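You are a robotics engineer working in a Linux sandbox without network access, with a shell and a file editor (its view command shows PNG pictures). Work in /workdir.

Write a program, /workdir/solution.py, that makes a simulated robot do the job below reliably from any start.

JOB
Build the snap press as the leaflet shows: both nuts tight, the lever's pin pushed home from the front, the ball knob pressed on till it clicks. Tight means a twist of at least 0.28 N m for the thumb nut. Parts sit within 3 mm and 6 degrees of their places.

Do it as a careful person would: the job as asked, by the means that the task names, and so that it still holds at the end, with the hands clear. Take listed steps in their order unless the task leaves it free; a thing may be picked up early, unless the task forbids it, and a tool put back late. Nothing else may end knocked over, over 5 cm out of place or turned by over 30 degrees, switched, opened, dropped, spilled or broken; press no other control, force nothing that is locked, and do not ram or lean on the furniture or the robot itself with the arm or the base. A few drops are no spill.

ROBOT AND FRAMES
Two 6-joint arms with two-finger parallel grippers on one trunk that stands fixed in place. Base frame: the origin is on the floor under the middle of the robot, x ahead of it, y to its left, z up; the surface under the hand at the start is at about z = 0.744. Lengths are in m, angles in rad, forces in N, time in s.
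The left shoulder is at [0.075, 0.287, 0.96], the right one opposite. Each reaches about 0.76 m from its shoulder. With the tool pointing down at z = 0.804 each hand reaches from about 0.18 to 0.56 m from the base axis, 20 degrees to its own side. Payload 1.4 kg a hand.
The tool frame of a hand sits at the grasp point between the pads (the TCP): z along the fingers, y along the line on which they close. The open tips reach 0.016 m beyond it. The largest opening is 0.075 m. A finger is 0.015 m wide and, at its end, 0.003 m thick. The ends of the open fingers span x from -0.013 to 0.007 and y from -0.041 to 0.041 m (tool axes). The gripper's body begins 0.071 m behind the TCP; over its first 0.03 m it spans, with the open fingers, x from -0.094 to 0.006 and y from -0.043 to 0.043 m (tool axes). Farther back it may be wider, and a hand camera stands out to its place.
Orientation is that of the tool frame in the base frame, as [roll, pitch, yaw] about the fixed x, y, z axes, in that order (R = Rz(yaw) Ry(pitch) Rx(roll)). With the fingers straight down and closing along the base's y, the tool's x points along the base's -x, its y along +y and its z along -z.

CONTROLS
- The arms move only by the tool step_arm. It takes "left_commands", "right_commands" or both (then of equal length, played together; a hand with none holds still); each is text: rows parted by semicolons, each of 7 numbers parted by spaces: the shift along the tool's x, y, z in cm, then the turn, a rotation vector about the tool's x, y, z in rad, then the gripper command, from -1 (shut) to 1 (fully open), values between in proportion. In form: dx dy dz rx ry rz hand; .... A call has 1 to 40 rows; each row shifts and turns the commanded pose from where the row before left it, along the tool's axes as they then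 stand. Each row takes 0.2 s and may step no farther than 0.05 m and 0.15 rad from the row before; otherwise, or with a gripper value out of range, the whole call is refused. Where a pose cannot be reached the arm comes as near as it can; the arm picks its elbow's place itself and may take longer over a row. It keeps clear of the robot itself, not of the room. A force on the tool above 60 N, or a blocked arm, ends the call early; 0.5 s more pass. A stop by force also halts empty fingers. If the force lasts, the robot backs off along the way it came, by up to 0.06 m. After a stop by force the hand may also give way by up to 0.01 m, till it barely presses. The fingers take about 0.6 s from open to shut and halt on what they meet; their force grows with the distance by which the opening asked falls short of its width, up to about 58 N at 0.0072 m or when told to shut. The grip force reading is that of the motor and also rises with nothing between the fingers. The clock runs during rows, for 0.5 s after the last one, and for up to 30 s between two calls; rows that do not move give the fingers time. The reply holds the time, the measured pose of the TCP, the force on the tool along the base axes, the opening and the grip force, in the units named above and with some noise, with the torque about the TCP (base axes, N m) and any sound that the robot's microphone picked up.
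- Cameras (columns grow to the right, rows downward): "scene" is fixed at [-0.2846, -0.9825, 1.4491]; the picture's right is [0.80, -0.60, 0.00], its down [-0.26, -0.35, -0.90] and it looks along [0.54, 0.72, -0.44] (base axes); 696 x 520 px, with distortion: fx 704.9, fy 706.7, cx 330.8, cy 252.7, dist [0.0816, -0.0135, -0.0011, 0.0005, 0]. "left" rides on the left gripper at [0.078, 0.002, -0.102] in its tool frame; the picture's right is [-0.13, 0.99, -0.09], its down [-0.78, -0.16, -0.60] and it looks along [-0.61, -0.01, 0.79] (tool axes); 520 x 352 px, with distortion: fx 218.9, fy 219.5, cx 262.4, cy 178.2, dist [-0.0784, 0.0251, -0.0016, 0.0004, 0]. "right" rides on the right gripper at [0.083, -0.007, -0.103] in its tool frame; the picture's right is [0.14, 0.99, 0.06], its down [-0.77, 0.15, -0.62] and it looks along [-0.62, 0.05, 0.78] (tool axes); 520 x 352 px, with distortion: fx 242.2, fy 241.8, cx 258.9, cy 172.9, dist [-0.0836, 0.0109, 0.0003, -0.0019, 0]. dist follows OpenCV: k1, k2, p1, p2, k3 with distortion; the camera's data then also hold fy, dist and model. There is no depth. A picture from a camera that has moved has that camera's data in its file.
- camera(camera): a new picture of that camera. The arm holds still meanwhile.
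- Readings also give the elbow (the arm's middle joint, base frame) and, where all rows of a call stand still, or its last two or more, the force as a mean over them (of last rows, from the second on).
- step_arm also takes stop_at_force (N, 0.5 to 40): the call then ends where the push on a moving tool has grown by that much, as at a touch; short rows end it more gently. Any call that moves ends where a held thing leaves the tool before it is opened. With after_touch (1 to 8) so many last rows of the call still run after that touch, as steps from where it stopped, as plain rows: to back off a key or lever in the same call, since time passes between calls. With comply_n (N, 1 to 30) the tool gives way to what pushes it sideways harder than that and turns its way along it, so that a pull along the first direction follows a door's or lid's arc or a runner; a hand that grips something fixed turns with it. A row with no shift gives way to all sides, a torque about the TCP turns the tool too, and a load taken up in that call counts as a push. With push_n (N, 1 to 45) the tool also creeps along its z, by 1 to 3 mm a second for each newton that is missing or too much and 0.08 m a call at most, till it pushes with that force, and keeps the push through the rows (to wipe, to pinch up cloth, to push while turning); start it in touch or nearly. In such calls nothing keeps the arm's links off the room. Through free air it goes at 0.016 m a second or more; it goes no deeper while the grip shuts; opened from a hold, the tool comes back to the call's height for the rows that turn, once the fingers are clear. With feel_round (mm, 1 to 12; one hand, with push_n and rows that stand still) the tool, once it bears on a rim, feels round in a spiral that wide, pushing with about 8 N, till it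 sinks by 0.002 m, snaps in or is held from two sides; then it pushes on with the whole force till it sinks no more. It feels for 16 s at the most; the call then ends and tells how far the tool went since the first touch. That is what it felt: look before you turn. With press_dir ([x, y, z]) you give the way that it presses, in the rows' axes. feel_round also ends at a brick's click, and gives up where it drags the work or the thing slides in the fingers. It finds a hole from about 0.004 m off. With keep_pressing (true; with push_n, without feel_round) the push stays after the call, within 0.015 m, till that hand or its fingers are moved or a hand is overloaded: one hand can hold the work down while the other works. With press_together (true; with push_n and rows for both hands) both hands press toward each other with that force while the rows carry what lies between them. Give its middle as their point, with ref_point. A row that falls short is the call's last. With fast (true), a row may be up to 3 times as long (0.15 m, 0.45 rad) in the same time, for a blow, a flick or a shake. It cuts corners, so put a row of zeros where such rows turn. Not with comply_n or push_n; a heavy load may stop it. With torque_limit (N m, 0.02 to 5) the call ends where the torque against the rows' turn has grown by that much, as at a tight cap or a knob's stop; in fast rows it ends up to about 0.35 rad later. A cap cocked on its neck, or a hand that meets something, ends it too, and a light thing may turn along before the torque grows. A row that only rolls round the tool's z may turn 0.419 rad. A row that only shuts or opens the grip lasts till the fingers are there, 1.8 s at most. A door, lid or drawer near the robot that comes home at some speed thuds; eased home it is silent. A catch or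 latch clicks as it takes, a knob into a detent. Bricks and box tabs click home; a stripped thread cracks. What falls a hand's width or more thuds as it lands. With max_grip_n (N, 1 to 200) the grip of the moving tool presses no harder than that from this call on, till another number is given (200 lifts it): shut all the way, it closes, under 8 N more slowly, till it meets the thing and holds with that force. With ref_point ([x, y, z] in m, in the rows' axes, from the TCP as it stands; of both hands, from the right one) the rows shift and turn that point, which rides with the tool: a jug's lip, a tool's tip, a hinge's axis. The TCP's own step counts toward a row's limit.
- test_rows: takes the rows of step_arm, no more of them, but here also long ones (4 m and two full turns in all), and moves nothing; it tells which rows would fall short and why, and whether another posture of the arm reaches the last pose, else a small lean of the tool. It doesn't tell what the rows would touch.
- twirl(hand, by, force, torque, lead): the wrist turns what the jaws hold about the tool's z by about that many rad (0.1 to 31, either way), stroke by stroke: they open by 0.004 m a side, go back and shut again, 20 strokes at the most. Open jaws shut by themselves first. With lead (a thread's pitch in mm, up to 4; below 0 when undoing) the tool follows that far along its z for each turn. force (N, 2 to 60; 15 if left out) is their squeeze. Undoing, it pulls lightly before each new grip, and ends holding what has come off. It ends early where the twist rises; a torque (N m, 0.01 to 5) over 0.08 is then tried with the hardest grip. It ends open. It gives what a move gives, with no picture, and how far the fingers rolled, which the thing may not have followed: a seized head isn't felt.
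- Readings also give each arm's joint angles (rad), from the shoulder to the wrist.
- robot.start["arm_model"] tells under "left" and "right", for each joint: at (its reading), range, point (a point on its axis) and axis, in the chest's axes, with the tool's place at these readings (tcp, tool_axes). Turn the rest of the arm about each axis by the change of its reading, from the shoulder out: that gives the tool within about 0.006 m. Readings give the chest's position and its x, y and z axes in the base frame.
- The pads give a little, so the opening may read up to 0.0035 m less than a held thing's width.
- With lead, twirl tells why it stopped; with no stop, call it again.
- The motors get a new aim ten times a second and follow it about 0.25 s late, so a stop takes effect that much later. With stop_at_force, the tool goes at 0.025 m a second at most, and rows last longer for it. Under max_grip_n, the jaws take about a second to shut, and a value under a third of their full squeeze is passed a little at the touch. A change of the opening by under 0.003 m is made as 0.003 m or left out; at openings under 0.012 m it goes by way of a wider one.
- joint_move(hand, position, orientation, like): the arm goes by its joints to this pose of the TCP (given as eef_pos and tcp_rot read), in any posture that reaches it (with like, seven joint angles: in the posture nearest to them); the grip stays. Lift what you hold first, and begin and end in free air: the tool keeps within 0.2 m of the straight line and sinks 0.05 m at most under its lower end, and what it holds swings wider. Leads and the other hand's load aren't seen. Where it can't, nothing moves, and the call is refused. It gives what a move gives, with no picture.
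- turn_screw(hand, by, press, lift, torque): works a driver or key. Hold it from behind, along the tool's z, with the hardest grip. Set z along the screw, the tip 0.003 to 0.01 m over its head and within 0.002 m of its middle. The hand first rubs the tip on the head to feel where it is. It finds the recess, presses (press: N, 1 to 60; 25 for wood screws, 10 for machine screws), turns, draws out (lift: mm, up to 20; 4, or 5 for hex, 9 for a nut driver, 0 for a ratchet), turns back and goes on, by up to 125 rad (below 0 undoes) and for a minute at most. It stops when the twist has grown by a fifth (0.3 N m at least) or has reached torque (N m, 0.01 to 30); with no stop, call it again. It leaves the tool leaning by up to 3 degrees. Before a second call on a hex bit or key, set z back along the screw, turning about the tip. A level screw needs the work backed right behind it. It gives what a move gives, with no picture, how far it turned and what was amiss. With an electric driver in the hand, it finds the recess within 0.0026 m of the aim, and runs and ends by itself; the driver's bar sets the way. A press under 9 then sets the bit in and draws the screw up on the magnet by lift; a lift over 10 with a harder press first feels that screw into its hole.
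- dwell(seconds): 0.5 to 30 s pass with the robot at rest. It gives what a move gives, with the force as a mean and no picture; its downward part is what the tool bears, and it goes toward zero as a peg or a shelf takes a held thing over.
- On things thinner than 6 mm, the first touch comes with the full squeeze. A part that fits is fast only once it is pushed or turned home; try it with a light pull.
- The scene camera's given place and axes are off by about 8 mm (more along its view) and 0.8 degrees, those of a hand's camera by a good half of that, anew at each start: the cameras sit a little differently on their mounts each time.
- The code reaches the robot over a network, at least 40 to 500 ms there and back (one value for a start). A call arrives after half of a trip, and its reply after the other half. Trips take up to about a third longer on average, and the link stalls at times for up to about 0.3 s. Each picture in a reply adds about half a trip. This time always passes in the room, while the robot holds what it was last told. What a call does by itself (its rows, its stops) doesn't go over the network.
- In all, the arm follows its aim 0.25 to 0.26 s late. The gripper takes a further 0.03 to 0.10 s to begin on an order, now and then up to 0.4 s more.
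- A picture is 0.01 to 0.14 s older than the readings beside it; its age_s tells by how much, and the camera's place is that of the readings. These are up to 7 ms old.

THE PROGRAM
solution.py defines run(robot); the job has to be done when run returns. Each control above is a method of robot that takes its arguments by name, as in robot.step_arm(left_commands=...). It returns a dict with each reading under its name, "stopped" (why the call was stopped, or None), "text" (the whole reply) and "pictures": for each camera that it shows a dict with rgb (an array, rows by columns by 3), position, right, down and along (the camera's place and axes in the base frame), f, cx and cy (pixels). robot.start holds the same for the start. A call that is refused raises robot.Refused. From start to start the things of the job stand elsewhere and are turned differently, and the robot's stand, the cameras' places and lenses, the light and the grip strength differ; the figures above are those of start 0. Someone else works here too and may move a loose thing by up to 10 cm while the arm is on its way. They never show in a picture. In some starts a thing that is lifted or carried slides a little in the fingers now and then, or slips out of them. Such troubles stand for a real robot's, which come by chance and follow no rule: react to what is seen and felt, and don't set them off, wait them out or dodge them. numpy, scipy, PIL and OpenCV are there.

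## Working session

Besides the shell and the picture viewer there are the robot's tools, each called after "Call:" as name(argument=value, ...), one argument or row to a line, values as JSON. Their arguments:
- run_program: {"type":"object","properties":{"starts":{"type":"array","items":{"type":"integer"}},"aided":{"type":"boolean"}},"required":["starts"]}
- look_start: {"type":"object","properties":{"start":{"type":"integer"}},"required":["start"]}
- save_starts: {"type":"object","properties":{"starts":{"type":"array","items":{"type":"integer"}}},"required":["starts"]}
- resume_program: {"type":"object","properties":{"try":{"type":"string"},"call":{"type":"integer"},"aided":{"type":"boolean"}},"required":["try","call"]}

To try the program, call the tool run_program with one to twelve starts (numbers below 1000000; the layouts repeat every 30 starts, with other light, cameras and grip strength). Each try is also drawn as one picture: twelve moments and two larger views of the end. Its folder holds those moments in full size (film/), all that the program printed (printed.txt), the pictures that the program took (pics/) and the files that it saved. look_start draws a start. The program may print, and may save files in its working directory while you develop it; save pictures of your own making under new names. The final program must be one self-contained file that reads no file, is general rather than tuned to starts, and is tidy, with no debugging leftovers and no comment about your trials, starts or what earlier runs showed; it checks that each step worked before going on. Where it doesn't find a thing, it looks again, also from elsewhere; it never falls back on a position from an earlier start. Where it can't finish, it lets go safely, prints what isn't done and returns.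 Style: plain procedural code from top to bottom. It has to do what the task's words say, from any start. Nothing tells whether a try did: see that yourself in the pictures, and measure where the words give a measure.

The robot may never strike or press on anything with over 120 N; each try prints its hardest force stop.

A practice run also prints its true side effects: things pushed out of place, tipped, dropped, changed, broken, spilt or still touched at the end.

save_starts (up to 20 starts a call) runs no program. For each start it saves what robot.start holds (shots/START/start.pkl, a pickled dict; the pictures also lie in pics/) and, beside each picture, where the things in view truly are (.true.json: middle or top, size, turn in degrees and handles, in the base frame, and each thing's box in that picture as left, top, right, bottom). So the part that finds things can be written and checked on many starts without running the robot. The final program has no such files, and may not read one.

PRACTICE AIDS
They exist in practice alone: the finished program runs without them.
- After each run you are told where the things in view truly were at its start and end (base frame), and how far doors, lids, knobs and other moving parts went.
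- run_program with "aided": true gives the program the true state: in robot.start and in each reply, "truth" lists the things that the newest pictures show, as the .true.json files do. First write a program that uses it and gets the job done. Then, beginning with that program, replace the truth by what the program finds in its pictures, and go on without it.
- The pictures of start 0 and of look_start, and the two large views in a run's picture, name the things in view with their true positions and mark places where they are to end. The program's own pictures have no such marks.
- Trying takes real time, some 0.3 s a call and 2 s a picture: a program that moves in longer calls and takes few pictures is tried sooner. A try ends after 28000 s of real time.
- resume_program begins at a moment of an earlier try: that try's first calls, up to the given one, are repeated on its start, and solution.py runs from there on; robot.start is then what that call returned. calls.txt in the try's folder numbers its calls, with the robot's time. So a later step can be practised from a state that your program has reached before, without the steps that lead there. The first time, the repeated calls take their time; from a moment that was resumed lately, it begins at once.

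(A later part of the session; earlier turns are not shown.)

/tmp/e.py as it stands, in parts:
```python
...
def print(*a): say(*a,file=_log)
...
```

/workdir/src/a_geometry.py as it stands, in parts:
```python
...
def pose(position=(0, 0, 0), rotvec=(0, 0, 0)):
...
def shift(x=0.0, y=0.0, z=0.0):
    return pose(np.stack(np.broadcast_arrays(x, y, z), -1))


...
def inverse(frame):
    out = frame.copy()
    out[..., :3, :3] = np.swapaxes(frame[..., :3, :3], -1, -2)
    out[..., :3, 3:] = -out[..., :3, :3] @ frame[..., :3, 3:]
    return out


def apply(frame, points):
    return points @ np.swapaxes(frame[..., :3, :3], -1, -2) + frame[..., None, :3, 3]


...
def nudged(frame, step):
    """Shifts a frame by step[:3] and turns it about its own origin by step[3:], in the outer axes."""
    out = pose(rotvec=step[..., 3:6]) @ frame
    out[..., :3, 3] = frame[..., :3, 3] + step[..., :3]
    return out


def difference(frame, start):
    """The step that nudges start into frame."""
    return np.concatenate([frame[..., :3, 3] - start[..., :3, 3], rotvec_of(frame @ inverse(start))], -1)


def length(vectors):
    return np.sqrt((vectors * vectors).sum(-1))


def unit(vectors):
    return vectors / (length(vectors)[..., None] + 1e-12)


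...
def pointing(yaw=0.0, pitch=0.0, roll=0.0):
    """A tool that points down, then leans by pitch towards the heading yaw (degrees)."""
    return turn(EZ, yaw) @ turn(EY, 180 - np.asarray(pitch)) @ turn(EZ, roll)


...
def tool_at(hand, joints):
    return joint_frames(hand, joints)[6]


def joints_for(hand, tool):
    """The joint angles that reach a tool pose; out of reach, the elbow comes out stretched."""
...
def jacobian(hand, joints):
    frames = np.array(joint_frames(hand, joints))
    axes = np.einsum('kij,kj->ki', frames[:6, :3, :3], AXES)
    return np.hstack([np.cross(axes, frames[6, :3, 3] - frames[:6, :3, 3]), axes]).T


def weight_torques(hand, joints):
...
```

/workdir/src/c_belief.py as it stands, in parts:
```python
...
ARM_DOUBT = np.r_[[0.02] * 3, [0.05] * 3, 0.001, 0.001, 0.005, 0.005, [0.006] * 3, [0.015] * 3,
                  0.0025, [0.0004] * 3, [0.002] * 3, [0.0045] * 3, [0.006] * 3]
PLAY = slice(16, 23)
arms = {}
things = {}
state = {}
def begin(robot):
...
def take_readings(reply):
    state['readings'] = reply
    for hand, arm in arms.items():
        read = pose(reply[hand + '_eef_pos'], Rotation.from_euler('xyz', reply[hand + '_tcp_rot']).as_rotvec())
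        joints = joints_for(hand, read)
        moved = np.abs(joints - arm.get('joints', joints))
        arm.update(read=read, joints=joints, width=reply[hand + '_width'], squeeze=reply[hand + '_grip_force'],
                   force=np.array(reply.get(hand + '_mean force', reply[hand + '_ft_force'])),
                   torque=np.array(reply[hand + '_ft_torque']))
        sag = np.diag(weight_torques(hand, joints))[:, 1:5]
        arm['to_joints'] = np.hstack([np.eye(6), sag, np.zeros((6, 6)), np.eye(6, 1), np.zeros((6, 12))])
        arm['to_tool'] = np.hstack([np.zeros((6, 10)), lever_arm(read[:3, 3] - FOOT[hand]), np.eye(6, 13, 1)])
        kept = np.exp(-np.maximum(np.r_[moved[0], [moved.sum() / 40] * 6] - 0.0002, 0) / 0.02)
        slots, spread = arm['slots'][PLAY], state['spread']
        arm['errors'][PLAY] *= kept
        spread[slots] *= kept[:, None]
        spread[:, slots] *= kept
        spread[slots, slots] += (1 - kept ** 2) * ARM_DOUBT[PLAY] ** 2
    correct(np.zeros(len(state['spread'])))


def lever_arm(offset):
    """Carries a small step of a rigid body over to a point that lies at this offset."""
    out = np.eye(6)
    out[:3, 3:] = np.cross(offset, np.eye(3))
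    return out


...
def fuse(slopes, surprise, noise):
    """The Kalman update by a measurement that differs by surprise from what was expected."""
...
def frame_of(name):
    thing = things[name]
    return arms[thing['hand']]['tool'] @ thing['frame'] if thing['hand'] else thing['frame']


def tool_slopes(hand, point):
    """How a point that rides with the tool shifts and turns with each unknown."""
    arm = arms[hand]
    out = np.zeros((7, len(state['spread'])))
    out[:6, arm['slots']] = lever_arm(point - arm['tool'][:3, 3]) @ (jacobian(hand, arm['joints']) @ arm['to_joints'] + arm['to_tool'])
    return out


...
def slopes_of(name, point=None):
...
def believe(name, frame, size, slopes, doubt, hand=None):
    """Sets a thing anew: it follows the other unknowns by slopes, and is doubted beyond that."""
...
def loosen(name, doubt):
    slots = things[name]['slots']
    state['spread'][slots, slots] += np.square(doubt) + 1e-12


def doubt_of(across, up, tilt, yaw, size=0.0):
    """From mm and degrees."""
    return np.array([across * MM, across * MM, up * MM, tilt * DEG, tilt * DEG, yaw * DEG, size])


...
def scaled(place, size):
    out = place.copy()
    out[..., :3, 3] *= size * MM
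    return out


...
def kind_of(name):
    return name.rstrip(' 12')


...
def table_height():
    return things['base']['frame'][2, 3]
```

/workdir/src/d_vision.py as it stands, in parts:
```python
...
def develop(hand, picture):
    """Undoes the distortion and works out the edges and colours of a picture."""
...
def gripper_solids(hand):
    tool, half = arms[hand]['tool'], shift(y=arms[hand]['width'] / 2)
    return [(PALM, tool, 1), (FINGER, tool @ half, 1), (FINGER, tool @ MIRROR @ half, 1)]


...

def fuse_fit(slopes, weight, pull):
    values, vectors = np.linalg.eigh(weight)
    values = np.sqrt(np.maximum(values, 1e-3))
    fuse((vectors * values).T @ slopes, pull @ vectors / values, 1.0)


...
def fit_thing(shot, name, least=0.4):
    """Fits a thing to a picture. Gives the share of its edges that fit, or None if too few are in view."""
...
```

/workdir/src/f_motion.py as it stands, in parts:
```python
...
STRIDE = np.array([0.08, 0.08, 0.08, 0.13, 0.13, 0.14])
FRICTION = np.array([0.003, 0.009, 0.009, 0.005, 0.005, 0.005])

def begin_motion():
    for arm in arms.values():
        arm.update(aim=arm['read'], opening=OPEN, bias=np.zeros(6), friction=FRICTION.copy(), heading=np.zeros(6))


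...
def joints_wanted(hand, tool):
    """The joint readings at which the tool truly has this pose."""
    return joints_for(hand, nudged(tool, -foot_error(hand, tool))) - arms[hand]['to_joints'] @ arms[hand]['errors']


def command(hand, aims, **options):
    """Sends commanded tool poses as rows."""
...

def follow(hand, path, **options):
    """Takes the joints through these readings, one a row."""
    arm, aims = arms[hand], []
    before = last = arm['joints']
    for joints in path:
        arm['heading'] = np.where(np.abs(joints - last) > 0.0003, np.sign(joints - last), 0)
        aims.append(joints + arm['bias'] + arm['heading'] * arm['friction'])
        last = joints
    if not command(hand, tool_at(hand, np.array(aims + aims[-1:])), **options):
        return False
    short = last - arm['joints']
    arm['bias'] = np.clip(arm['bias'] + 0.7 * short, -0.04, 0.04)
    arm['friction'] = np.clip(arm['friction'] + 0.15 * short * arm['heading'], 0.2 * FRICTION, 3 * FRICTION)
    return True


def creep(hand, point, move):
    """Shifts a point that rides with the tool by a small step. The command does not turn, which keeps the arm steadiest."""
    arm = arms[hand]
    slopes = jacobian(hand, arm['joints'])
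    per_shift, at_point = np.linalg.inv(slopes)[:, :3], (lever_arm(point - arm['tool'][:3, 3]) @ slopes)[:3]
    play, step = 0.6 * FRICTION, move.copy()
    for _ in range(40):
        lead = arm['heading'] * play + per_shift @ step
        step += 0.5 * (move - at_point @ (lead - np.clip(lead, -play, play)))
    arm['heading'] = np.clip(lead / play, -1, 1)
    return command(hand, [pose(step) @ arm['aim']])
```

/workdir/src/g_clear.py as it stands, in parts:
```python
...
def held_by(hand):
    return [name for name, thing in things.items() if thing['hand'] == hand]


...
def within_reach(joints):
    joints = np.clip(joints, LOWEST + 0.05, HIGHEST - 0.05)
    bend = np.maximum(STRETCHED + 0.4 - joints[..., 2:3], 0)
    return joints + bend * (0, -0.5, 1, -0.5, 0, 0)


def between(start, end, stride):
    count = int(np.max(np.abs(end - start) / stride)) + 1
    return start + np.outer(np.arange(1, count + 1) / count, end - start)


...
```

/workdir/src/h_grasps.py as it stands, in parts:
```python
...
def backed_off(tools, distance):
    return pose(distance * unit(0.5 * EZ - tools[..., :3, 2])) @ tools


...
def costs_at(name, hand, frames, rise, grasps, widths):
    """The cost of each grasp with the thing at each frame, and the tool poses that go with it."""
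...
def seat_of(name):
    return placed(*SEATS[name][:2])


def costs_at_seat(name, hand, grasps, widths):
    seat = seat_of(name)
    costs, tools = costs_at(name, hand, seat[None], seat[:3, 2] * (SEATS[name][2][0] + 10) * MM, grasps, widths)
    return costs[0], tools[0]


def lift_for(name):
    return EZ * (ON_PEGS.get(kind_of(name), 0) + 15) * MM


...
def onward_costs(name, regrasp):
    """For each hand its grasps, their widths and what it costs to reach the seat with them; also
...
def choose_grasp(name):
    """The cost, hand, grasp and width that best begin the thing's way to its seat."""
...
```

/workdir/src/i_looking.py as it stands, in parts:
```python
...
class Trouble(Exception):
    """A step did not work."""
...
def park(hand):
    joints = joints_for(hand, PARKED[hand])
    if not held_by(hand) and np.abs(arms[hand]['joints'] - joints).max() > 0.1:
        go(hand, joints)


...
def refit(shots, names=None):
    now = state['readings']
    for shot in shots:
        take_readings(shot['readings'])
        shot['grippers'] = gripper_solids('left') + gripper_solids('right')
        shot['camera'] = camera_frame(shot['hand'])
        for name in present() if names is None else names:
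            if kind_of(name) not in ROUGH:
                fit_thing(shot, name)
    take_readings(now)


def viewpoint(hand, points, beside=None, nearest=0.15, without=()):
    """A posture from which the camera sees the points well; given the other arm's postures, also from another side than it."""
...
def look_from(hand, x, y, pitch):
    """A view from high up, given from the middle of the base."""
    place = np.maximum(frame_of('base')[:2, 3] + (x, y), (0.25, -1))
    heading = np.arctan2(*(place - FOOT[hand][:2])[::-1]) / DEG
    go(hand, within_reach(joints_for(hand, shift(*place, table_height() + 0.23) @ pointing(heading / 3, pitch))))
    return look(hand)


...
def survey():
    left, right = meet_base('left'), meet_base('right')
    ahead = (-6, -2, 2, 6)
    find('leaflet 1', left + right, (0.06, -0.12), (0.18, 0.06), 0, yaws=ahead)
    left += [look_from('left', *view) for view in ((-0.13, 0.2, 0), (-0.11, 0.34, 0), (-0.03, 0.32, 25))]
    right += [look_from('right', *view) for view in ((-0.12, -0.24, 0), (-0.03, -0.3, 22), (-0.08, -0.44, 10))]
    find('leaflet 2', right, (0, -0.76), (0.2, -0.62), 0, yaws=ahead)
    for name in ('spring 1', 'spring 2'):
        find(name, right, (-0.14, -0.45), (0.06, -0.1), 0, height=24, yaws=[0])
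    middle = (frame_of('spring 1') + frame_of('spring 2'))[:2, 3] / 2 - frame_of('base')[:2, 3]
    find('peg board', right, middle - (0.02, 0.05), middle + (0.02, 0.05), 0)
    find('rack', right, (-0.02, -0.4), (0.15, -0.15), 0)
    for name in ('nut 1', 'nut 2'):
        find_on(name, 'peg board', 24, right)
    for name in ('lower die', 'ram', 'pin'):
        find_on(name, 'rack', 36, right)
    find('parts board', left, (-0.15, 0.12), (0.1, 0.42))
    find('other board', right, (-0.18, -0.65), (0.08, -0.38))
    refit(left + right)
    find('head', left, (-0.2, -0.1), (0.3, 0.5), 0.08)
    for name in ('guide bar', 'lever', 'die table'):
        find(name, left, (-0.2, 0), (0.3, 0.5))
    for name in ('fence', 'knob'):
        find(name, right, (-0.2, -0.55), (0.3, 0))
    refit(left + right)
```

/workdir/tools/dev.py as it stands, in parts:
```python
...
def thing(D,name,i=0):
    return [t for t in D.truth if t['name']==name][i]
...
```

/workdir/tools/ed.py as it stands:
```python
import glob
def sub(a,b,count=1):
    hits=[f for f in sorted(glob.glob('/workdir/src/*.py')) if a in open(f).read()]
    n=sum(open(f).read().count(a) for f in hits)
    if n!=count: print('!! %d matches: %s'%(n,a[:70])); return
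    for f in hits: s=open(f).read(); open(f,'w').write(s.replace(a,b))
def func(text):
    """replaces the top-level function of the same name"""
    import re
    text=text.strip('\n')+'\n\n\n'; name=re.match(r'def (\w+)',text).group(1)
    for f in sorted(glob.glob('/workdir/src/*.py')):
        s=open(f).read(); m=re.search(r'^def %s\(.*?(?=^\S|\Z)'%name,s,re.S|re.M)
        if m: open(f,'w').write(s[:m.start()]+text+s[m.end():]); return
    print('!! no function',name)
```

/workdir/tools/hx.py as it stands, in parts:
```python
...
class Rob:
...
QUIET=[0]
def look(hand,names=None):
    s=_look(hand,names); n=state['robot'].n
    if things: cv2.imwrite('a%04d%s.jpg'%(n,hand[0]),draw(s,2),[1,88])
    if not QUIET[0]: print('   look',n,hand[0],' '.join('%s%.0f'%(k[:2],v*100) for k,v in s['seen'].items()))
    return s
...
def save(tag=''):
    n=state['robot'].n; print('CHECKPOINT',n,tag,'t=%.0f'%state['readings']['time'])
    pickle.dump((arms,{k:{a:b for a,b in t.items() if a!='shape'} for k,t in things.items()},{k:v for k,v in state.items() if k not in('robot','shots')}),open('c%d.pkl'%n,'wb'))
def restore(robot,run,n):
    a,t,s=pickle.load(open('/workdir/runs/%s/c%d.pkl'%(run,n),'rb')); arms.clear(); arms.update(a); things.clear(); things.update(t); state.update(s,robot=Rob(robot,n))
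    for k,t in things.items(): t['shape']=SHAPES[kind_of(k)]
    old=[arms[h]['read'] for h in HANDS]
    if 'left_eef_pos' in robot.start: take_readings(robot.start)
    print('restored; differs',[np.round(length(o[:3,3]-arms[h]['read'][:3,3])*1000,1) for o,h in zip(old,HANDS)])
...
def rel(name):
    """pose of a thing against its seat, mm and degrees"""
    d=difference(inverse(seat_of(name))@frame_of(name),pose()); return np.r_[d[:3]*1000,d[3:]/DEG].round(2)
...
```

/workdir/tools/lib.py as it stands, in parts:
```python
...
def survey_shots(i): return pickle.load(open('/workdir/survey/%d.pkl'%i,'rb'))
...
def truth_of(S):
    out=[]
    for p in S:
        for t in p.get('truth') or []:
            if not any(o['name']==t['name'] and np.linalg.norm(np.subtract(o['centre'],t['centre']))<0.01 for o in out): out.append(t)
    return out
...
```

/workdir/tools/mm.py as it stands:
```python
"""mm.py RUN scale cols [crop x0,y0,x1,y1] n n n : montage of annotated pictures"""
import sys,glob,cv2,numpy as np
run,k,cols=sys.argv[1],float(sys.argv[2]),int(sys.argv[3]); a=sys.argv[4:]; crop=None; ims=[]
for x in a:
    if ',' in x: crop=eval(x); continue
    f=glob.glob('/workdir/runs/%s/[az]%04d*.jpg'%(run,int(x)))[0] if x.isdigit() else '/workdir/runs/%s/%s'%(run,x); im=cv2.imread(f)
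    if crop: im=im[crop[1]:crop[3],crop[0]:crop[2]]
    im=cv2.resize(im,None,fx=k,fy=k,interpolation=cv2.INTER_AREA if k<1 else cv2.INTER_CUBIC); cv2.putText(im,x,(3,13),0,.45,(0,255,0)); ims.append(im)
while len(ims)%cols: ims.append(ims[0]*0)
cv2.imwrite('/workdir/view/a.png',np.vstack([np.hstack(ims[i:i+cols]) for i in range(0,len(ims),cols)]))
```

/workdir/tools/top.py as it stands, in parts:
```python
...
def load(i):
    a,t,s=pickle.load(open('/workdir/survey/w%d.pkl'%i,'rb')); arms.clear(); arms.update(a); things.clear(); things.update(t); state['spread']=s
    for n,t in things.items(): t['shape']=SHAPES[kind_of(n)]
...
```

View /workdir/view/a.png

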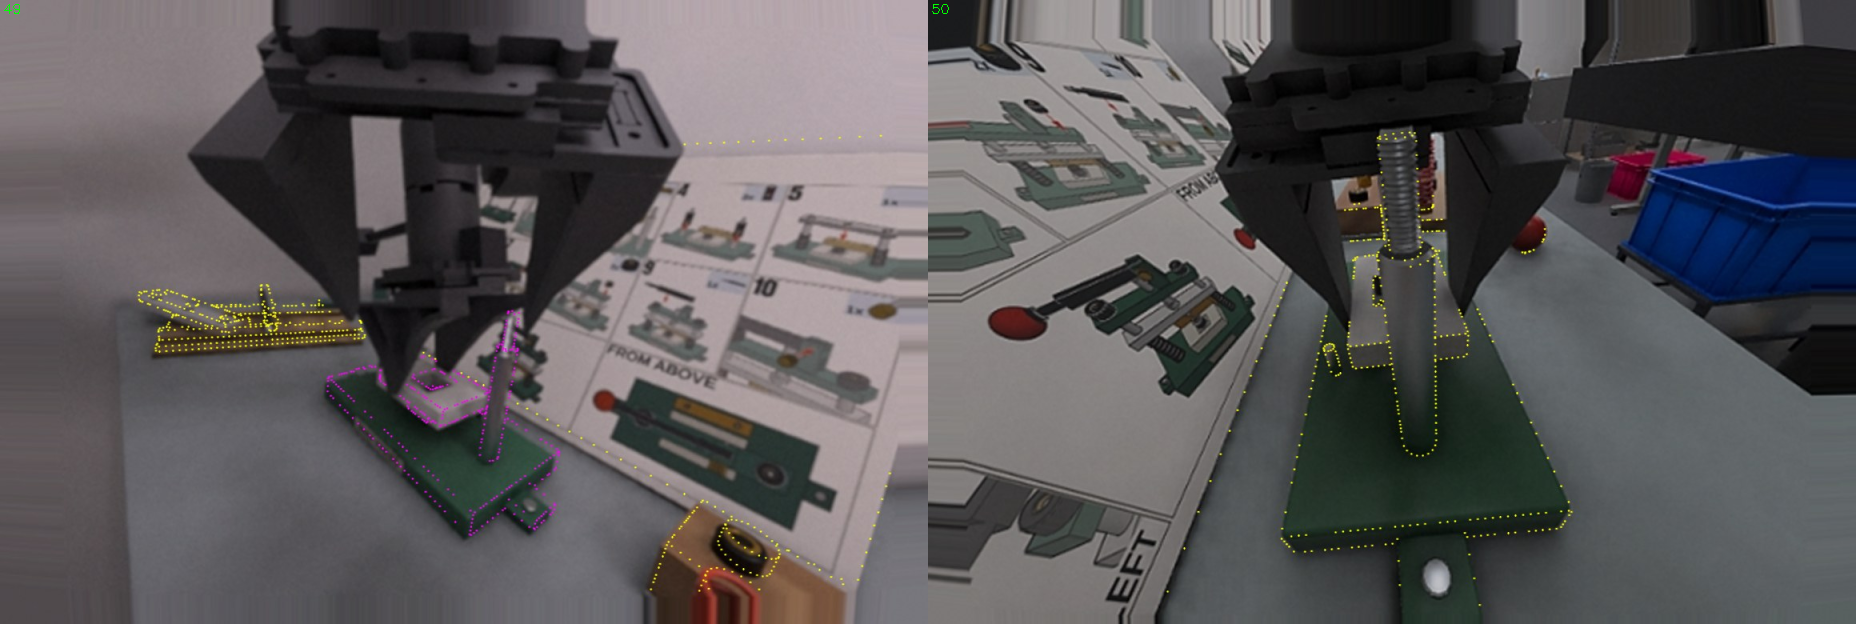

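```bash
cd /workdir/tools; ls ../runs/016_start11/pics ../runs/015_start11/pics | tr '\n' ' '; cat ../runs/016_start11/pics/*right.json | head -c 600; cat >> lib.py <<'E'
import json
def ckpt(run,n):
    a,t,s=pickle.load(open('/workdir/runs/%s/c%d.pkl'%(run,n),'rb')); arms.clear(); arms.update(a); things.clear(); things.update(t); state.update(s)
    for k,t in things.items(): t['shape']=SHAPES[kind_of(k)]
def picture(path):
    p=json.load(open(path[:-4]+'.json')); p['rgb']=cv2.imread(path)[:,:,::-1]; return p
E
cat > /tmp/a.py <<'E'
from lib import *
for r,n in(('015_start11',22),('015_start11',36),('015_start19',22)):
    ckpt(r,n); sd=np.sqrt(np.diag(state['spread']))
    print('size',things['base']['size'],sd[things['base']['slots']]*1000, frame_of('base')[:3,3])
    for h in HANDS: print((arms[h]['errors']*1000).round(1)); print((sd[arms[h]['slots']]*1000).round(1))
for i in (11,19): print([t['size'] for t in truth_of(survey_shots(i)) if t['name'] in('guide bar','die table')])
E
PYTHONPATH=. python /tmp/a.py
```

```text
../runs/015_start11/pics: 000_left.json 000_left.png 000_right.json 000_right.png 000_scene.json 000_scene.png 002_left.json 002_left.png 004_left.json 004_left.png 007_right.json 007_right.png 009_right.json 009_right.png 011_left.json 011_left.png 014_left.json 014_left.png 016_left.json 016_left.png 018_right.json 018_right.png 021_right.json 021_right.png 023_right.json 023_right.png 029_left.json 029_left.png 031_left.json 031_left.png 037_left.json 037_left.png 040_left.json 040_left.png 043_left.json 043_left.png  ../runs/016_start11/pics: 044_left.json 044_left.png 046_right.json 046_right.png 047_left.json 047_left.png 050_right.json 050_right.png 051_left.json 051_left.png 059_right.json 059_right.png 060_left.json 060_left.png 082_right.json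 082_right.png 083_left.json 083_left.png {"position": [0.2931, -0.1807, 0.9047], "right": [-0.7466, 0.6453, -0.162], "down": [0.0162, 0.261, 0.9652], "along": [0.6651, 0.718, -0.2052], "f": 213.5, "cx": 268.3, "cy": 175.1, "fy": 213.1, "dist": [-0.0395, 0.0202, 0.0002, 0.0019, 0], "model": "radial", "age_s": 0.04}{"position": [0.2931, -0.1808, 0.9047], "right": [-0.7466, 0.6453, -0.1619], "down": [0.0162, 0.261, 0.9652], "along": [0.6651, 0.718, -0.2052], "f": 213.5, "cx": 268.3, "cy": 175.1, "fy": 213.1, "dist": [-0.0395, 0.0202, 0.0002, 0.0019, 0], "model": "radial", "age_s": 0.047}{"position": [0.2931, -0.1808, 0.9047], "right": [Traceback (most recent call last):
  File "/tmp/a.py", line 1, in <module>
    from lib import *
  File "/workdir/tools/lib.py", line 3, in <module>
    for _f in sorted(glob.glob('/workdir/src/*.py')): exec(compile(open(_f).read(),_f,'exec'))
                                                      ~~~~^^^^^^^^^^^^^^^^^^^^^^^^^^^^^^^^^^^^
  File "/workdir/src/a_geometry.py", line 9, in <module>
    import cv2
ModuleNotFoundError: No module named 'cv2'
```

```bash
cd /workdir/tools; python - < /tmp/a.py
```

```text
size 0.9663617137846267 [ 4.315  5.788  4.221  0.001  0.001 10.022  1.643] [0.458 0.003 0.739]
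[ -0.9  -9.6  -6.1 -21.7 -35.  -32.4   1.1   0.7   6.8   9.9  -3.6  -0.4   3.3   0.4  -9.4  -0.5   0.   -0.    0.    0.   -0.    0.    0.    9.6  -0.4  -2.5  10.5  -1.3  -2.2]
[13.7  6.4 12.6 12.7  2.2  3.6  0.5  0.9  1.6  4.9  5.2  4.3  4.3  1.8  2.8 12.5  2.5  0.4  0.4  0.4  2.   2.   2.   0.2  0.5  0.3  2.2  2.   2.6]
[ -2.4   0.4  -8.7  44.8 -17.9  79.2   0.9   0.6  13.    7.7   3.5   0.7  -2.5  -2.5 -23.4  -1.3   0.   -0.   -0.    0.1   0.1   0.8   0.2   0.3  -4.8  -6.9  -0.3   6.9  -6.1]
[13.6  6.3 11.2 10.9  2.1  3.4  0.5  0.9  1.6  5.   5.2  4.3  4.3  1.5  2.6 12.5  2.5  0.4  0.4  0.4  2.   2.   2.   0.2  0.4  0.3  2.   1.9  2.5]
size 0.9705820392053758 [1.456 0.579 1.078 0.001 0.001 6.384 1.325] [0.46  0.003 0.735]
[ -4.4  -1.4   0.2 -39.7 -33.1 -38.2   0.9   1.9   5.4   9.8  -3.8   2.3   6.4   0.9  -9.7  -2.5  -2.2  -0.9   0.4   0.1   0.5  -0.2  -0.    9.6  -0.1  -2.3  12.2  -1.8  -0.7]
[12.7  5.4  5.2  3.7  1.7  2.7  0.3  0.7  1.5  4.8  1.5  2.6  1.3  1.5  2.4 12.2  1.2  0.3  0.4  0.3  1.8  1.6  1.5  0.2  0.3  0.3  1.5  1.5  2. ]
[ -3.1   5.9  -6.7  37.5 -17.7  79.    0.7   0.8  12.5   7.6   2.9  -0.7  -2.7  -2.2 -23.   -1.7   0.   -0.   -0.    0.1   0.1   0.8   0.3   0.3  -4.7  -6.9   0.1   6.7  -5.8]
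[12.7  6.1 10.8 10.3  2.1  3.4  0.5  0.9  1.6  5.   3.1  2.6  2.8  1.5  2.6 12.2  2.5  0.4  0.4  0.4  2.   2.   2.   0.2  0.4  0.3  2.   1.9  2.5]
size 0.945182836221345 [4.303 5.04  4.273 0.001 0.001 8.675 1.608] [0.376 0.044 0.74 ]
[  0.8  15.9  -5.9  20.6   4.3 -22.1   0.    1.    8.1  11.   -4.4  -0.7   2.3   5.6 -18.4   0.4   0.   -0.    0.    0.   -0.    0.    0.    3.6   1.5   1.1   3.7   5.1  -2.4]
[13.2  4.8 13.2 13.6  2.   3.4  0.4  0.9  1.7  4.8  5.   4.3  4.3  1.7  2.4 12.4  2.5  0.4  0.4  0.4  2.   2.   2.   0.2  0.4  0.3  2.   1.8  2.5]
[ -3.   -6.6  -2.3  50.7  24.  -45.5   0.8   0.7   8.7   8.6   4.6   0.6  -2.1   0.5  -4.1  -1.7  -0.    0.   -0.    0.    0.    0.1   0.1   1.2   1.3  -1.1   4.1  -0.7   1.5]
[13.2  4.4 10.7 10.8  2.1  3.6  0.3  0.9  1.7  4.9  5.   4.3  4.2  1.7  2.2 12.4  2.5  0.4  0.4  0.4  2.   2.   2.   0.2  0.4  0.3  2.   1.7  2.6]
[[0.082, 0.051, 0.014], [0.173, 0.029, 0.012]]
[[0.08, 0.049, 0.013], [0.167, 0.028, 0.011]]
```

```bash
cd /workdir/tools; tail -n 2 ../runs/016_start11/calls.txt | cut -c1-150; python - <<'E'
from ed import *
func('''
def fuse_fit(slopes, weight, pull, flaws=np.zeros(7)):
    """Flaws are what the fit may be off by however sharp the edges are."""
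    damping = np.linalg.inv(np.eye(7) + weight * flaws ** 2)
    values, vectors = np.linalg.eigh(damping @ weight)
    values = np.sqrt(np.maximum(values, 1e-3))
    fuse((vectors * values).T @ slopes, damping @ pull @ vectors / values, 1.0)
''')
sub("""        fuse_fit(slopes, weight, pull)
        shot['camera']""","""        distance, flaw = length(frame[:3, 3] - camera[:3, 3]), 0.002 + 0.4 / length(thing['shape']['high'] - thing['shape']['low'])
        fuse_fit(slopes, weight, pull, np.r_[distance * np.array([0.0006, 0.0006, flaw]), flaw, flaw, flaw, 2 * flaw])
        shot['camera']""")
sub("""            if kind_of(name) not in ROUGH:
                fit_thing(shot, name)
""","""            if kind_of(name) not in ROUGH and shot['seen'].get(name, 0) <= 0.4:
                if (fit_thing(shot, name) or 1) <= 0.4 and name == 'base':
                    slots = arms[shot['hand']]['slots'][PLAY]
                    state['spread'][slots, slots] += np.square([0.003] + [0.002] * 3 + [0.008] * 3)
                    fit_thing(shot, name)
""")
sub("((-0.13, 0.2, 0), (-0.11, 0.34, 0), (-0.03, 0.32, 25))","((-0.07, 0.17, 0), (-0.05, 0.31, 0), (0.04, 0.33, 20))")
sub("((-0.12, -0.24, 0), (-0.03, -0.3, 22), (-0.08, -0.44, 10))","((-0.05, -0.22, 0), (0.04, -0.31, 20), (-0.03, -0.42, 8))")
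sub("table_height() + 0.23) @ pointing(heading / 3","table_height() + 0.2) @ pointing(heading / 3")
s=open('hx.py').read()
s=s.replace("    if things: cv2.imwrite","""    pickle.dump(dict(hand=hand,picture=state['robot'].last['pictures'][hand],readings=state['readings'],arms=arms,spread=np.float32(state['spread']),things={k:{a:b for a,b in t.items() if a!='shape'} for k,t in things.items()},seen=s['seen']),open('s%04d.pkl'%n,'wb'))
    if things: cv2.imwrite""")
open('hx.py','w').write(s)
open('lib.py','a').write('''def loadshot(run,n):
    d=pickle.load(open('/workdir/runs/%s/s%04d.pkl'%(run,n),'rb')); arms.clear(); arms.update(d['arms']); things.clear(); things.update(d['things']); state.update(spread=np.float64(d['spread'])+1e-11*np.eye(len(d['spread'])),readings=d['readings'])
    for k,t in things.items(): t['shape']=SHAPES[kind_of(k)]
    s=develop(d['hand'],d['picture']); s['grippers']=gripper_solids('left')+gripper_solids('right'); s['was']=d['seen']; return s
''')
E
df -h /workdir | tail -1
cat > ../solution.py <<'E'
import sys; sys.path.insert(0,'/workdir/tools')
from hx import *
def run(robot):
    restore(robot,'015_start11',36); name='die table'; h='left'; o='right'; a=arms[h]; QUIET[0]=1
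    rad=unit((a['tool'][:3,3]-FOOT[h])*[1,1,0]); side=np.cross(EZ,rad)
    p0=a['read'][:3,3].copy(); q0=a['joints'].copy(); r0=None
    for d in (side,rad):
      for k in [1]*5+[-1]*9+[1]*9:
        command(h,[pose(d*k*0.0008)@a['aim']])
        sl=a['slots'][PLAY]; state['spread'][sl,sl]+=ARM_DOUBT[PLAY]**2
        look(h,['base']); r=(frame_of(name)-seat_of(name))[:3,3]; r0=r if r0 is None else r0
        print(k,'read',(np.array([side,rad,EZ])@(a['read'][:3,3]-p0)*1000).round(1),'true',(np.array([side,rad,EZ])@(r-r0)*1000).round(1),((a['joints']-q0)*1000).round(0))
E
```

```text
69 94.8 s camera
70 95.1 s camera
/dev/vda        252G  2.4G   79G   3% /
```

Call:
resume_program(
  try="015_start11",
  call=36,
)

```text
start 11: the program ran to its end; ended at 123 s after 92 calls; force stops 0; side effects: press table is still touched; picture: runs/017_start11/film.png
truly, at the start (base frame, m): die table middle [0.464, 0.17, 0.737], turned 179.0 degrees; edge fence middle [0.453, -0.435, 0.743], turned -156.0 degrees; lower die middle [0.497, -0.199, 0.764], turned 19.0 degrees; return spring middle [0.425, -0.199, 0.778], turned -99.0 degrees; return spring middle [0.406, -0.307, 0.778], turned -99.0 degrees; guide bar middle [0.341, 0.349, 0.753], turned -67.0 degrees; ram middle [0.487, -0.313, 0.783], turned 38.0 degrees; press head middle [0.61, 0.387, 0.759], turned -20.0 degrees; press lever middle [0.424, 0.334, 0.755], turned -102.0 degrees; pivot pin middle [0.492, -0.256, 0.759], turned -151.0 degrees; thumb nut middle [0.416, -0.253, 0.76], turned -68.0 degrees; thumb nut middle [0.397, -0.362, 0.76], turned 171.0 degrees; ball knob middle [0.342, -0.113, 0.745], turned -126.0 degrees; tension disc middle [0.397, -0.521, 0.756], turned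 -94.0 degrees; cone spring middle [0.394, -0.576, 0.762], turned -94.0 degrees; peg board middle [0.425, -0.551, 0.744], turned -94.0 degrees
truly, at the end (base frame, m): die table middle [0.463, 0.009, 0.784], turned 91.0 degrees; edge fence middle [0.453, -0.435, 0.743], turned -156.0 degrees; lower die middle [0.497, -0.199, 0.764], turned 19.0 degrees; return spring middle [0.425, -0.199, 0.778], turned -99.0 degrees; return spring middle [0.406, -0.307, 0.778], turned -99.0 degrees; guide bar middle [0.341, 0.349, 0.753], turned -67.0 degrees; ram middle [0.487, -0.313, 0.783], turned 38.0 degrees; press head middle [0.61, 0.387, 0.759], turned -20.0 degrees; press lever middle [0.424, 0.334, 0.755], turned -102.0 degrees; pivot pin middle [0.492, -0.256, 0.759], turned -151.0 degrees; thumb nut middle [0.416, -0.253, 0.76], turned -68.0 degrees; thumb nut middle [0.397, -0.362, 0.76], turned 171.0 degrees; ball knob middle [0.342, -0.113, 0.745], turned -126.0 degrees; leaflet middle [0.66, -0.027, 0.87], turned -88.0 degrees; pin rack middle [0.492, -0.256, 0.748], turned -95.0 degrees; parts board middle [0.423, 0.311, 0.739], turned -102.0 degrees
```

```bash
cd /workdir/runs; cat 017*/log.txt
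```

```text
restored; differs [np.float64(0.3), np.float64(0.3)]
1 read [-0.2 -1.1 -2.3] true [0. 0. 0.] [ 0.  4.  2. -1. -1. -2.]
1 read [ 0.4 -1.2 -2.3] true [ 0.5 -0.1  0. ] [ 1.  3.  3. -1. -1. -1.]
1 read [ 0.4 -1.9 -4.6] true [ 0.5 -1.  -2.4] [ 1. 10.  0.  1. -1. -2.]
1 read [ 1.6 -1.7 -4.3] true [ 1.8 -0.9 -2.2] [ 4. 12. -5.  5. -2. -1.]
1 read [ 2.6 -1.9 -4.9] true [ 2.8 -1.1 -2.8] [ 5. 13. -4.  4.  0. -2.]
-1 read [ 2.6 -1.9 -4.9] true [ 2.8 -1.2 -2.7] [ 5. 13. -4.  4.  0. -2.]
-1 read [ 2.4 -2.  -4.9] true [ 2.8 -1.2 -2.7] [ 5. 12. -4.  4.  0. -3.]
-1 read [ 1.7 -2.2 -4.9] true [ 2.9 -1.3 -2.7] [ 4. 11. -2.  3.  0. -2.]
-1 read [ 1.8 -2.1 -4.9] true [ 2.8 -1.3 -2.6] [ 4. 12. -2.  3.  0. -2.]
-1 read [ 0.9 -2.1 -5. ] true [ 2.7 -1.3 -2.7] [ 2. 12. -3.  4. -0. -3.]
-1 read [ 0.7 -2.2 -5. ] true [ 2.7 -1.3 -2.6] [ 2. 12. -3.  4. -0. -4.]
-1 read [ 0.6 -2.1 -5. ] true [ 2.7 -1.3 -2.6] [ 2. 12. -3.  4. -0. -4.]
-1 read [-0.1 -2.2 -5.1] true [ 2.7 -1.3 -2.7] [ 0. 12. -2.  3.  0. -7.]
-1 read [-0.2 -2.2 -5.1] true [ 2.7 -1.4 -2.6] [-0. 12. -2.  3.  0. -8.]
1 read [-0.2 -2.  -5.1] true [ 2.7 -1.3 -2.6] [-0. 13. -3.  3.  0. -8.]
1 read [-0.  -1.9 -5. ] true [ 2.8 -1.3 -2.4] [ 1. 12. -2.  2. -2. -7.]
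1 read [ 0.6 -2.  -5. ] true [ 2.8 -1.3 -2.4] [ 2. 12. -2.  1. -2. -8.]
1 read [ 0.9 -2.1 -5. ] true [ 2.9 -1.4 -2.3] [ 3. 11. -1.  1. -2. -7.]
1 read [ 1.1 -2.1 -5. ] true [ 2.8 -1.3 -2.4] [ 3. 11. -1.  1. -2. -7.]
1 read [ 1.8 -1.9 -4.9] true [ 2.9 -1.3 -2.3] [ 5. 12. -3.  2. -2. -7.]
1 read [ 2.1 -1.9 -5. ] true [ 2.8 -1.3 -2.4] [ 5. 12. -3.  2. -2. -7.]
1 read [ 2.3 -1.5 -4.8] true [ 2.8 -0.9 -2.2] [ 5. 15. -9.  7. -0. -6.]
1 read [ 2.8 -1.6 -4.7] true [ 3.1 -0.9 -2.1] [ 7. 13. -6.  5. -2. -5.]
1 read [ 2.5 -1.  -4.8] true [ 3.1 -0.2 -2.3] [  6.  16. -11.   7.  -2.  -6.]
1 read [ 2.6  0.1 -5. ] true [ 3.   0.9 -2.5] [  6.  21. -19.   9.  -1.  -6.]
1 read [ 2.8  1.5 -5.6] true [ 3.1  2.2 -3.2] [  6.  28. -31.  14.  -1.  -6.]
1 read [ 2.8  1.5 -5.6] true [ 3.1  2.1 -3.2] [  6.  28. -31.  14.  -1.  -6.]
1 read [ 2.7  2.5 -5.8] true [ 3.6  2.9 -3.5] [  6.  33. -40.  17.  -1.  -6.]
-1 read [ 2.8  2.4 -5.7] true [ 3.3  3.1 -3.3] [  6.  33. -40.  17.  -1.  -5.]
-1 read [ 2.8  2.4 -5.8] true [ 3.7  2.9 -3.4] [  6.  33. -39.  17.  -1.  -5.]
-1 read [ 2.8  2.3 -5.8] true [ 3.9  2.7 -3.4] [  6.  33. -38.  16.  -1.  -5.]
-1 read [ 2.4  0.1 -8. ] true [ 3.3  0.6 -5.7] [  5.  32. -29.  14.  -1.  -6.]
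-1 read [ 2.7  0.  -8. ] true [ 3.5  0.7 -5.7] [  6.  32. -28.  13.  -1.  -6.]
-1 read [  3.1  -3.1 -11.3] true [ 3.3 -2.6 -9.2] [  7.  31. -12.   6.   0.  -6.]
-1 read [  3.1  -4.9 -13.3] true [  3.4  -4.7 -11.2] [ 7. 30. -2.  2. -0. -5.]
-1 read [  2.6  -6.5 -15.1] true [  3.5  -6.2 -12.9] [ 6. 30.  5. -1. -1. -5.]
-1 read [  2.9  -8.4 -15.5] true [  3.4  -8.2 -13.4] [ 6. 24. 18. -7.  0. -6.]
1 read [  2.8  -8.4 -15.6] true [  3.5  -8.2 -13.6] [ 6. 25. 18. -7.  0. -6.]
1 read [  2.8  -8.  -15.4] true [  3.5  -7.8 -13.4] [ 6. 26. 14. -5.  0. -6.]
1 read [  3.   -7.4 -14.6] true [  3.5  -7.1 -12.5] [ 7. 25. 12. -3. -1. -4.]
1 read [  2.9  -5.7 -12.5] true [  3.5  -5.4 -10.3] [ 7. 25.  4.  0. -0. -5.]
1 read [  2.9  -4.4 -11.2] true [ 3.4 -3.9 -9.1] [ 6. 25. -2.  3. -0. -6.]
1 read [ 2.8 -2.1 -8.9] true [ 3.2 -1.4 -6.6] [  6.  25. -10.   4.  -0.  -5.]
1 read [ 3.1  0.5 -6.4] true [ 3.   1.3 -3.9] [  7.  29. -29.  15.  -1.  -3.]
1 read [ 3.1  0.5 -6.2] true [ 3.1  1.2 -3.6] [  7.  29. -29.  16.  -1.  -3.]
1 read [ 3.2  2.5 -5.5] true [ 3.3  3.4 -2.9] [  7.  32. -39.  17.  -1.  -5.]
```

```bash
cd /workdir/tools
python - <<'E'
from ed import *
sub("""        joints = joints_for(hand, read)
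        moved =""","""        joints = joints_for(hand, read)
        weight = weight_torques(hand, joints)
        hanging = arm.get('joints', joints) + np.sign(weight) * (np.abs(weight) > 0.1) * 10
        joints = reply.setdefault(hand + '_links', np.clip(hanging, joints - BACKLASH, joints + BACKLASH))
        moved =""")
sub("sag = np.diag(weight_torques(hand, joints))","sag = np.diag(weight)")
sub("PLAY = slice(16, 23)\n","PLAY = slice(16, 23)\nBACKLASH = 0.003\n")
sub("0.0025, [0.0004] * 3, [0.002] * 3,","0.002, [0.0005] * 3, [0.0025] * 3,")
sub("FRICTION = np.array([0.003, 0.009, 0.009, 0.005, 0.005, 0.005])","FRICTION = np.array([0.0055, 0.011, 0.008, 0.004, 0.004, 0.006])")
func('''
def follow(hand, path, **options):
    """Takes the joints through these angles, one set a row."""
    arm, aims = arms[hand], []
    last, heading = arm['joints'], np.zeros(6)
    for joints in path:
        heading = np.clip((joints - last) / 0.001, -1, 1)
        aims.append(joints + arm['bias'] + heading * FRICTION)
        last = joints
    done = command(hand, tool_at(hand, np.array(aims + aims[-1:])), **options)
    if done:
        arm['bias'] = np.clip(arm['bias'] + 0.6 * (last - arm['joints']), -0.04, 0.04)
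    lead = joints_for(hand, arm['aim']) - arm['joints']
    arm['slack'] = lead + 0.7 * FRICTION * (np.array([[-1], [1]]) - heading)
    return done
''')
func('''
def creep(hand, point, move):
    """Shifts a point that rides with the tool by a small step (3 numbers), or also turns about it (6).

    The slack is the range of leads over which each joint was last seen to stick."""
    arm, count = arms[hand], len(move)
    before, (low, high) = arm['joints'], arm['slack']
    slopes = jacobian(hand, before)
    per_step, at_point = np.linalg.inv(slopes), lever_arm(point - arm['tool'][:3, 3]) @ slopes
    lead, step = joints_for(hand, arm['aim']) - before, np.zeros(6)
    surely = np.minimum(lead, 0.9 * low + 0.1 * high), np.maximum(lead, 0.1 * low + 0.9 * high)
    for _ in range(80):
        new_lead = lead + per_step @ step
        step[:count] += 0.4 * (move - at_point[:count] @ (new_lead - np.clip(new_lead, *surely)))
    done = command(hand, [nudged(arm['aim'], step)])
    lead, moved = joints_for(hand, arm['aim']) - arm['joints'], arm['joints'] - before
    low, high = np.where(moved < -0.0008, lead, np.minimum(low, lead)), np.where(moved > 0.0008, lead, np.maximum(high, lead))
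    arm['slack'] = np.maximum(low, lead - 3 * FRICTION), np.minimum(high, lead + 3 * FRICTION)
    return done
''')
sub("bias=np.zeros(6), friction=FRICTION.copy(), heading=np.zeros(6))","bias=np.zeros(6))")
E
cat > ../src/j_handling.py <<'E'
# ---------------------------------------------------------------- handling


def glide(hand, tool, stride=0.012, **options):
    """Moves the tool straight to a pose."""
    start = arms[hand]['tool']
    steps = between(np.zeros(6), difference(tool, start), stride * np.array([1, 1, 1, 8, 8, 8]))
    return follow(hand, joints_wanted(hand, nudged(start, steps)), **options)


def set_jaws(hand, opening):
    arms[hand]['opening'] = min(opening, OPEN)
    command(hand, [arms[hand]['aim']] * 3)


def pick_up(name):
    cost, hand, grasp, width, _ = choose_grasp(name)
    if np.isinf(cost):
        raise Trouble('no grasp reaches the ' + name)
    arm = arms[hand]
    arm['opening'] = min(width + 0.03, OPEN)
    go(hand, within_reach(joints_wanted(hand, backed_off(frame_of(name) @ grasp, 0.09))))
    look(hand)
    arm['opening'] = width + 2 * JAW_PLAY
    go(hand, joints_wanted(hand, backed_off(frame_of(name) @ grasp, 0.035)))
    look(hand)
    for distance in (0.022, 0.005):
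        glide(hand, backed_off(frame_of(name) @ grasp, distance), 0.006)
    look(hand)
    for _ in range(4):
        short = (frame_of(name) @ grasp - arm['tool'])[:3, 3]
        if length(short) > 0.0012:
            creep(hand, arm['tool'][:3, 3], 0.8 * short)
    set_jaws(hand, 0)
    print('grip', name, hand, 'cost %.1f w %.1f %.1f s %.3f' % (cost, width * 1000, arm['width'] * 1000, things[name]['size']), (difference(inverse(arm['tool']) @ frame_of(name), inverse(grasp)) * 1000).round(1))
    slopes = tool_slopes(hand, frame_of(name)[:3, 3])
    slopes[6] = slopes_of(name)[6]
    frame = nudged(inverse(grasp), difference(inverse(arm['tool']) @ frame_of(name), inverse(grasp)) * (1, 0, 1, 0, 1, 0))
    believe(name, arm['tool'] @ frame, things[name]['size'], slopes, np.array([1, 0.4, 1, 15, 25, 15, 0]) * MM, hand)
    glide(hand, pose(lift_for(name)) @ arm['tool'], 0.005)
    look(hand, [name])
    return hand


def tool_for(name, frame):
    return frame @ inverse(things[name]['frame'])


def let_go(name):
    hand = things[name]['hand']
    arm = arms[hand]
    believe(name, frame_of(name), things[name]['size'], slopes_of(name), doubt_of(0.7, 0.7, 1, 1))
    set_jaws(hand, arm['width'] + 2 * JAW_PLAY)
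    glide(hand, backed_off(arm['tool'], 0.035), 0.008)


def put_down(name, tool):
    hand = things[name]['hand']
    go(hand, joints_wanted(hand, shift(z=0.02) @ tool))
    look(hand)
    for height in (0.008, -0.003):
        glide(hand, shift(z=height) @ tool, 0.004)
    let_go(name)
    loosen(name, doubt_of(1.5, 1, 2, 2))
    look(hand)


def carry(name):
    """Takes the held thing over its seat and gives its frame there, or else sets it down for a better grasp."""
    hand = things[name]['hand']
    grasp, width = inverse(things[name]['frame'])[None], np.array([arms[hand]['width']])
    (cost,), (tool,) = costs_at_seat(name, hand, grasp, width)
    print('carry', name, cost)
    if cost > 2.5:
        _, places, onward = onward_costs(name, True)
        costs, tools = costs_at(name, hand, places, 0.02 * EZ, grasp, width)
        best = (costs[:, 0] + onward).argmin()
        if costs[best, 0] + onward[best] < 2 * cost:
            put_down(name, tools[best, 0])
            return None
        if np.isinf(cost):
            raise Trouble('the %s cannot be set down' % name)
    return inverse(seat_of(name)) @ tool @ things[name]['frame']


def offset_of(name, twist):
    """The leading end of a held part, and the step from its seat to it, in the seat's axes."""
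    end = scaled(shift(z=things[name]['shape']['low'][2]), things[name]['size'])
    frame = frame_of(name) @ inverse(twist) @ end
    return frame[:3, 3], difference(inverse(seat_of(name) @ end) @ frame, pose())


def watch(name, hands):
    built = [other for other in SEATS if other in things and things[other]['built']]
    loosen(name, doubt_of(0.05, 0.05, 0.1, 0.1))
    for hand in hands:
        look(hand, ['base'] + built[-4:] + [name])


def insert(name, twist):
    hand, mouths = things[name]['hand'], np.array(SEATS[name][2]) * things[name]['size'] * MM
    arm, other = arms[hand], OTHER[hand]

    def over_seat(height):
        return tool_for(name, seat_of(name) @ shift(z=height) @ twist)

    go(hand, joints_wanted(hand, over_seat(mouths[0] + 0.018)))
    watch(name, [hand])
    if not held_by(other):
        arms[other]['opening'] = OPEN
        points = apply(frame_of(name), things[name]['shape']['inside'] * MM)
        go(other, viewpoint(other, points, joints_wanted(hand, over_seat(np.linspace(0, mouths[0] + 0.018, 3))), without=[name]))
    watch(name, [other, hand])
    for height in (0.012, 0.007):
        glide(hand, over_seat(mouths[0] + height), 0.003)
        watch(name, [other, hand])
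    level = offset_of(name, twist)[1][2]
    for step in range(110):
        point, offset = offset_of(name, twist)
        print('  ', step, (offset[:3] * 1000).round(1), (offset[3:] / DEG).round(1), 'lv %.1f' % (level * 1000), arm['force'])
        if offset[2] < 0.0015 and level < -0.003:
            return
        near = ((offset[2] > mouths - 0.002) & (offset[2] < mouths + 0.008)).any()
        sink = min(0.0012 if near or offset[2] < 0.003 else 0.003, level - offset[2] + 0.006)
        level = min(level, offset[2]) - sink
        aside = -0.6 * offset[:2] * (np.abs(offset[:2]) > 0.0002)
        creep(hand, point, seat_of(name)[:3, :3] @ np.r_[aside, -sink])
        if near:
            watch(name, [hand] + [other] * (step % 4 == 3))
    raise Trouble('the %s does not go in' % name)


def build_in(name):
    twist = None
    while twist is None:
        for hand in HANDS:
            park(hand)
        pick_up(name)
        twist = carry(name)
    hand = things[name]['hand']
    insert(name, twist)
    let_go(name)
    things[name]['built'] = True
    for h in HANDS:
        look(h, ['base', name])
    print('placed', name, rel(name))


E
cat > ../solution.py <<'E'
import sys; sys.path.insert(0,'/workdir/tools')
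from hx import *
def run(robot):
    t0=time.time()
    begin(Rob(robot)); begin_motion(); survey()
    for name in list(SEATS)[:8]:
        save(name)
        try: build_in(name)
        except Trouble as e: say(e); break
    save('end'); say(time.time()-t0)
E
```

```text
(no output)
```

Call:
run_program(
  starts=[16,0],
)

```text
start 16: the program ran to its end; ended at 327 s after 246 calls; force stops 0; side effects: press die is still touched; picture: runs/018_start16/film.png
truly, at the start (base frame, m): die table middle [0.665, 0.318, 0.752], turned -22.0 degrees; edge fence middle [0.49, -0.409, 0.758], turned 74.0 degrees; lower die middle [0.497, -0.179, 0.779], turned -158.0 degrees; return spring middle [0.425, -0.152, 0.793], turned -100.0 degrees; return spring middle [0.407, -0.26, 0.793], turned -100.0 degrees; guide bar middle [0.356, 0.258, 0.768], turned 93.0 degrees; ram middle [0.504, -0.292, 0.797], turned -127.0 degrees; press head middle [0.473, 0.397, 0.782], turned -100.0 degrees; press lever middle [0.41, 0.278, 0.771], turned 86.0 degrees; pivot pin middle [0.501, -0.236, 0.774], turned -54.0 degrees; thumb nut middle [0.416, -0.206, 0.775], turned -41.0 degrees; thumb nut middle [0.397, -0.313, 0.775], turned 111.0 degrees; ball knob middle [0.34, -0.132, 0.76], turned -83.0 degrees; cone spring middle [0.375, -0.535, 0.775], turned -114.0 degrees; tension disc middle [0.396, -0.487, 0.769], turned -114.0 degrees; tension nut middle [0.426, -0.558, 0.773], turned -114.0 degrees
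truly, at the end (base frame, m): die table middle [0.449, -0.003, 0.769], turned -93.0 degrees; edge fence middle [0.49, -0.409, 0.758], turned 74.0 degrees; lower die middle [0.448, -0.003, 0.786], turned 172.0 degrees; return spring middle [0.425, -0.152, 0.793], turned -100.0 degrees; guide bar middle [0.356, 0.258, 0.768], turned 93.0 degrees; ram middle [0.504, -0.292, 0.797], turned -127.0 degrees; press head middle [0.473, 0.397, 0.782], turned -100.0 degrees; press lever middle [0.41, 0.278, 0.771], turned 86.0 degrees; pivot pin middle [0.501, -0.236, 0.774], turned -54.0 degrees; thumb nut middle [0.416, -0.206, 0.775], turned -41.0 degrees; ball knob middle [0.34, -0.132, 0.76], turned -83.0 degrees; leaflet middle [0.661, -0.015, 0.887], turned -93.0 degrees; parts board middle [0.406, 0.267, 0.753], turned -89.0 degrees; peg board middle [0.411, -0.233, 0.759], turned -100.0 degrees; pin rack middle [0.501, -0.236, 0.762], turned -87.0 degrees
the lower die does not go in
284.6771287918091

start 0: the program ran to its end; ended at 130 s after 99 calls; force stops 0; side effects: none; picture: runs/018_start0/film.png
truly, at the start (base frame, m): die table middle [0.597, 0.305, 0.751], turned -5.0 degrees; edge fence middle [0.438, -0.405, 0.757], turned 146.0 degrees; lower die middle [0.462, -0.139, 0.778], turned -177.0 degrees; return spring middle [0.35, -0.187, 0.791], turned -85.0 degrees; return spring middle [0.359, -0.294, 0.791], turned -85.0 degrees; guide bar middle [0.271, 0.33, 0.768], turned 93.0 degrees; ram middle [0.437, -0.247, 0.796], turned -131.0 degrees; press head middle [0.529, 0.374, 0.758], turned 97.0 degrees; press lever middle [0.356, 0.339, 0.771], turned 48.0 degrees; pivot pin middle [0.45, -0.193, 0.772], turned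 -35.0 degrees; thumb nut middle [0.355, -0.24, 0.773], turned -68.0 degrees; thumb nut middle [0.364, -0.347, 0.773], turned -134.0 degrees; ball knob middle [0.293, -0.218, 0.759], turned -75.0 degrees; peg board middle [0.357, -0.267, 0.758], turned -85.0 degrees; pin rack middle [0.45, -0.193, 0.761], turned -103.0 degrees; parts board middle [0.366, 0.322, 0.753], turned -85.0 degrees
truly, at the end (base frame, m): die table middle [0.385, 0.015, 0.768], turned -88.0 degrees; edge fence middle [0.438, -0.405, 0.757], turned 146.0 degrees; lower die middle [0.462, -0.139, 0.778], turned -177.0 degrees; return spring middle [0.35, -0.187, 0.791], turned -85.0 degrees; return spring middle [0.359, -0.294, 0.791], turned -85.0 degrees; guide bar middle [0.271, 0.33, 0.768], turned 93.0 degrees; ram middle [0.437, -0.247, 0.796], turned -131.0 degrees; press head middle [0.529, 0.374, 0.758], turned 97.0 degrees; press lever middle [0.356, 0.339, 0.771], turned 48.0 degrees; pivot pin middle [0.45, -0.193, 0.772], turned -35.0 degrees; thumb nut middle [0.355, -0.24, 0.773], turned -68.0 degrees; thumb nut middle [0.364, -0.347, 0.773], turned -134.0 degrees; ball knob middle [0.293, -0.218, 0.759], turned -75.0 degrees; peg board middle [0.357, -0.267, 0.758], turned -85.0 degrees; parts board middle [0.366, 0.322, 0.753], turned -85.0 degrees; tension disc middle [0.336, -0.486, 0.77], turned -73.0 degrees
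no grasp reaches the lower die
132.70906972885132
```

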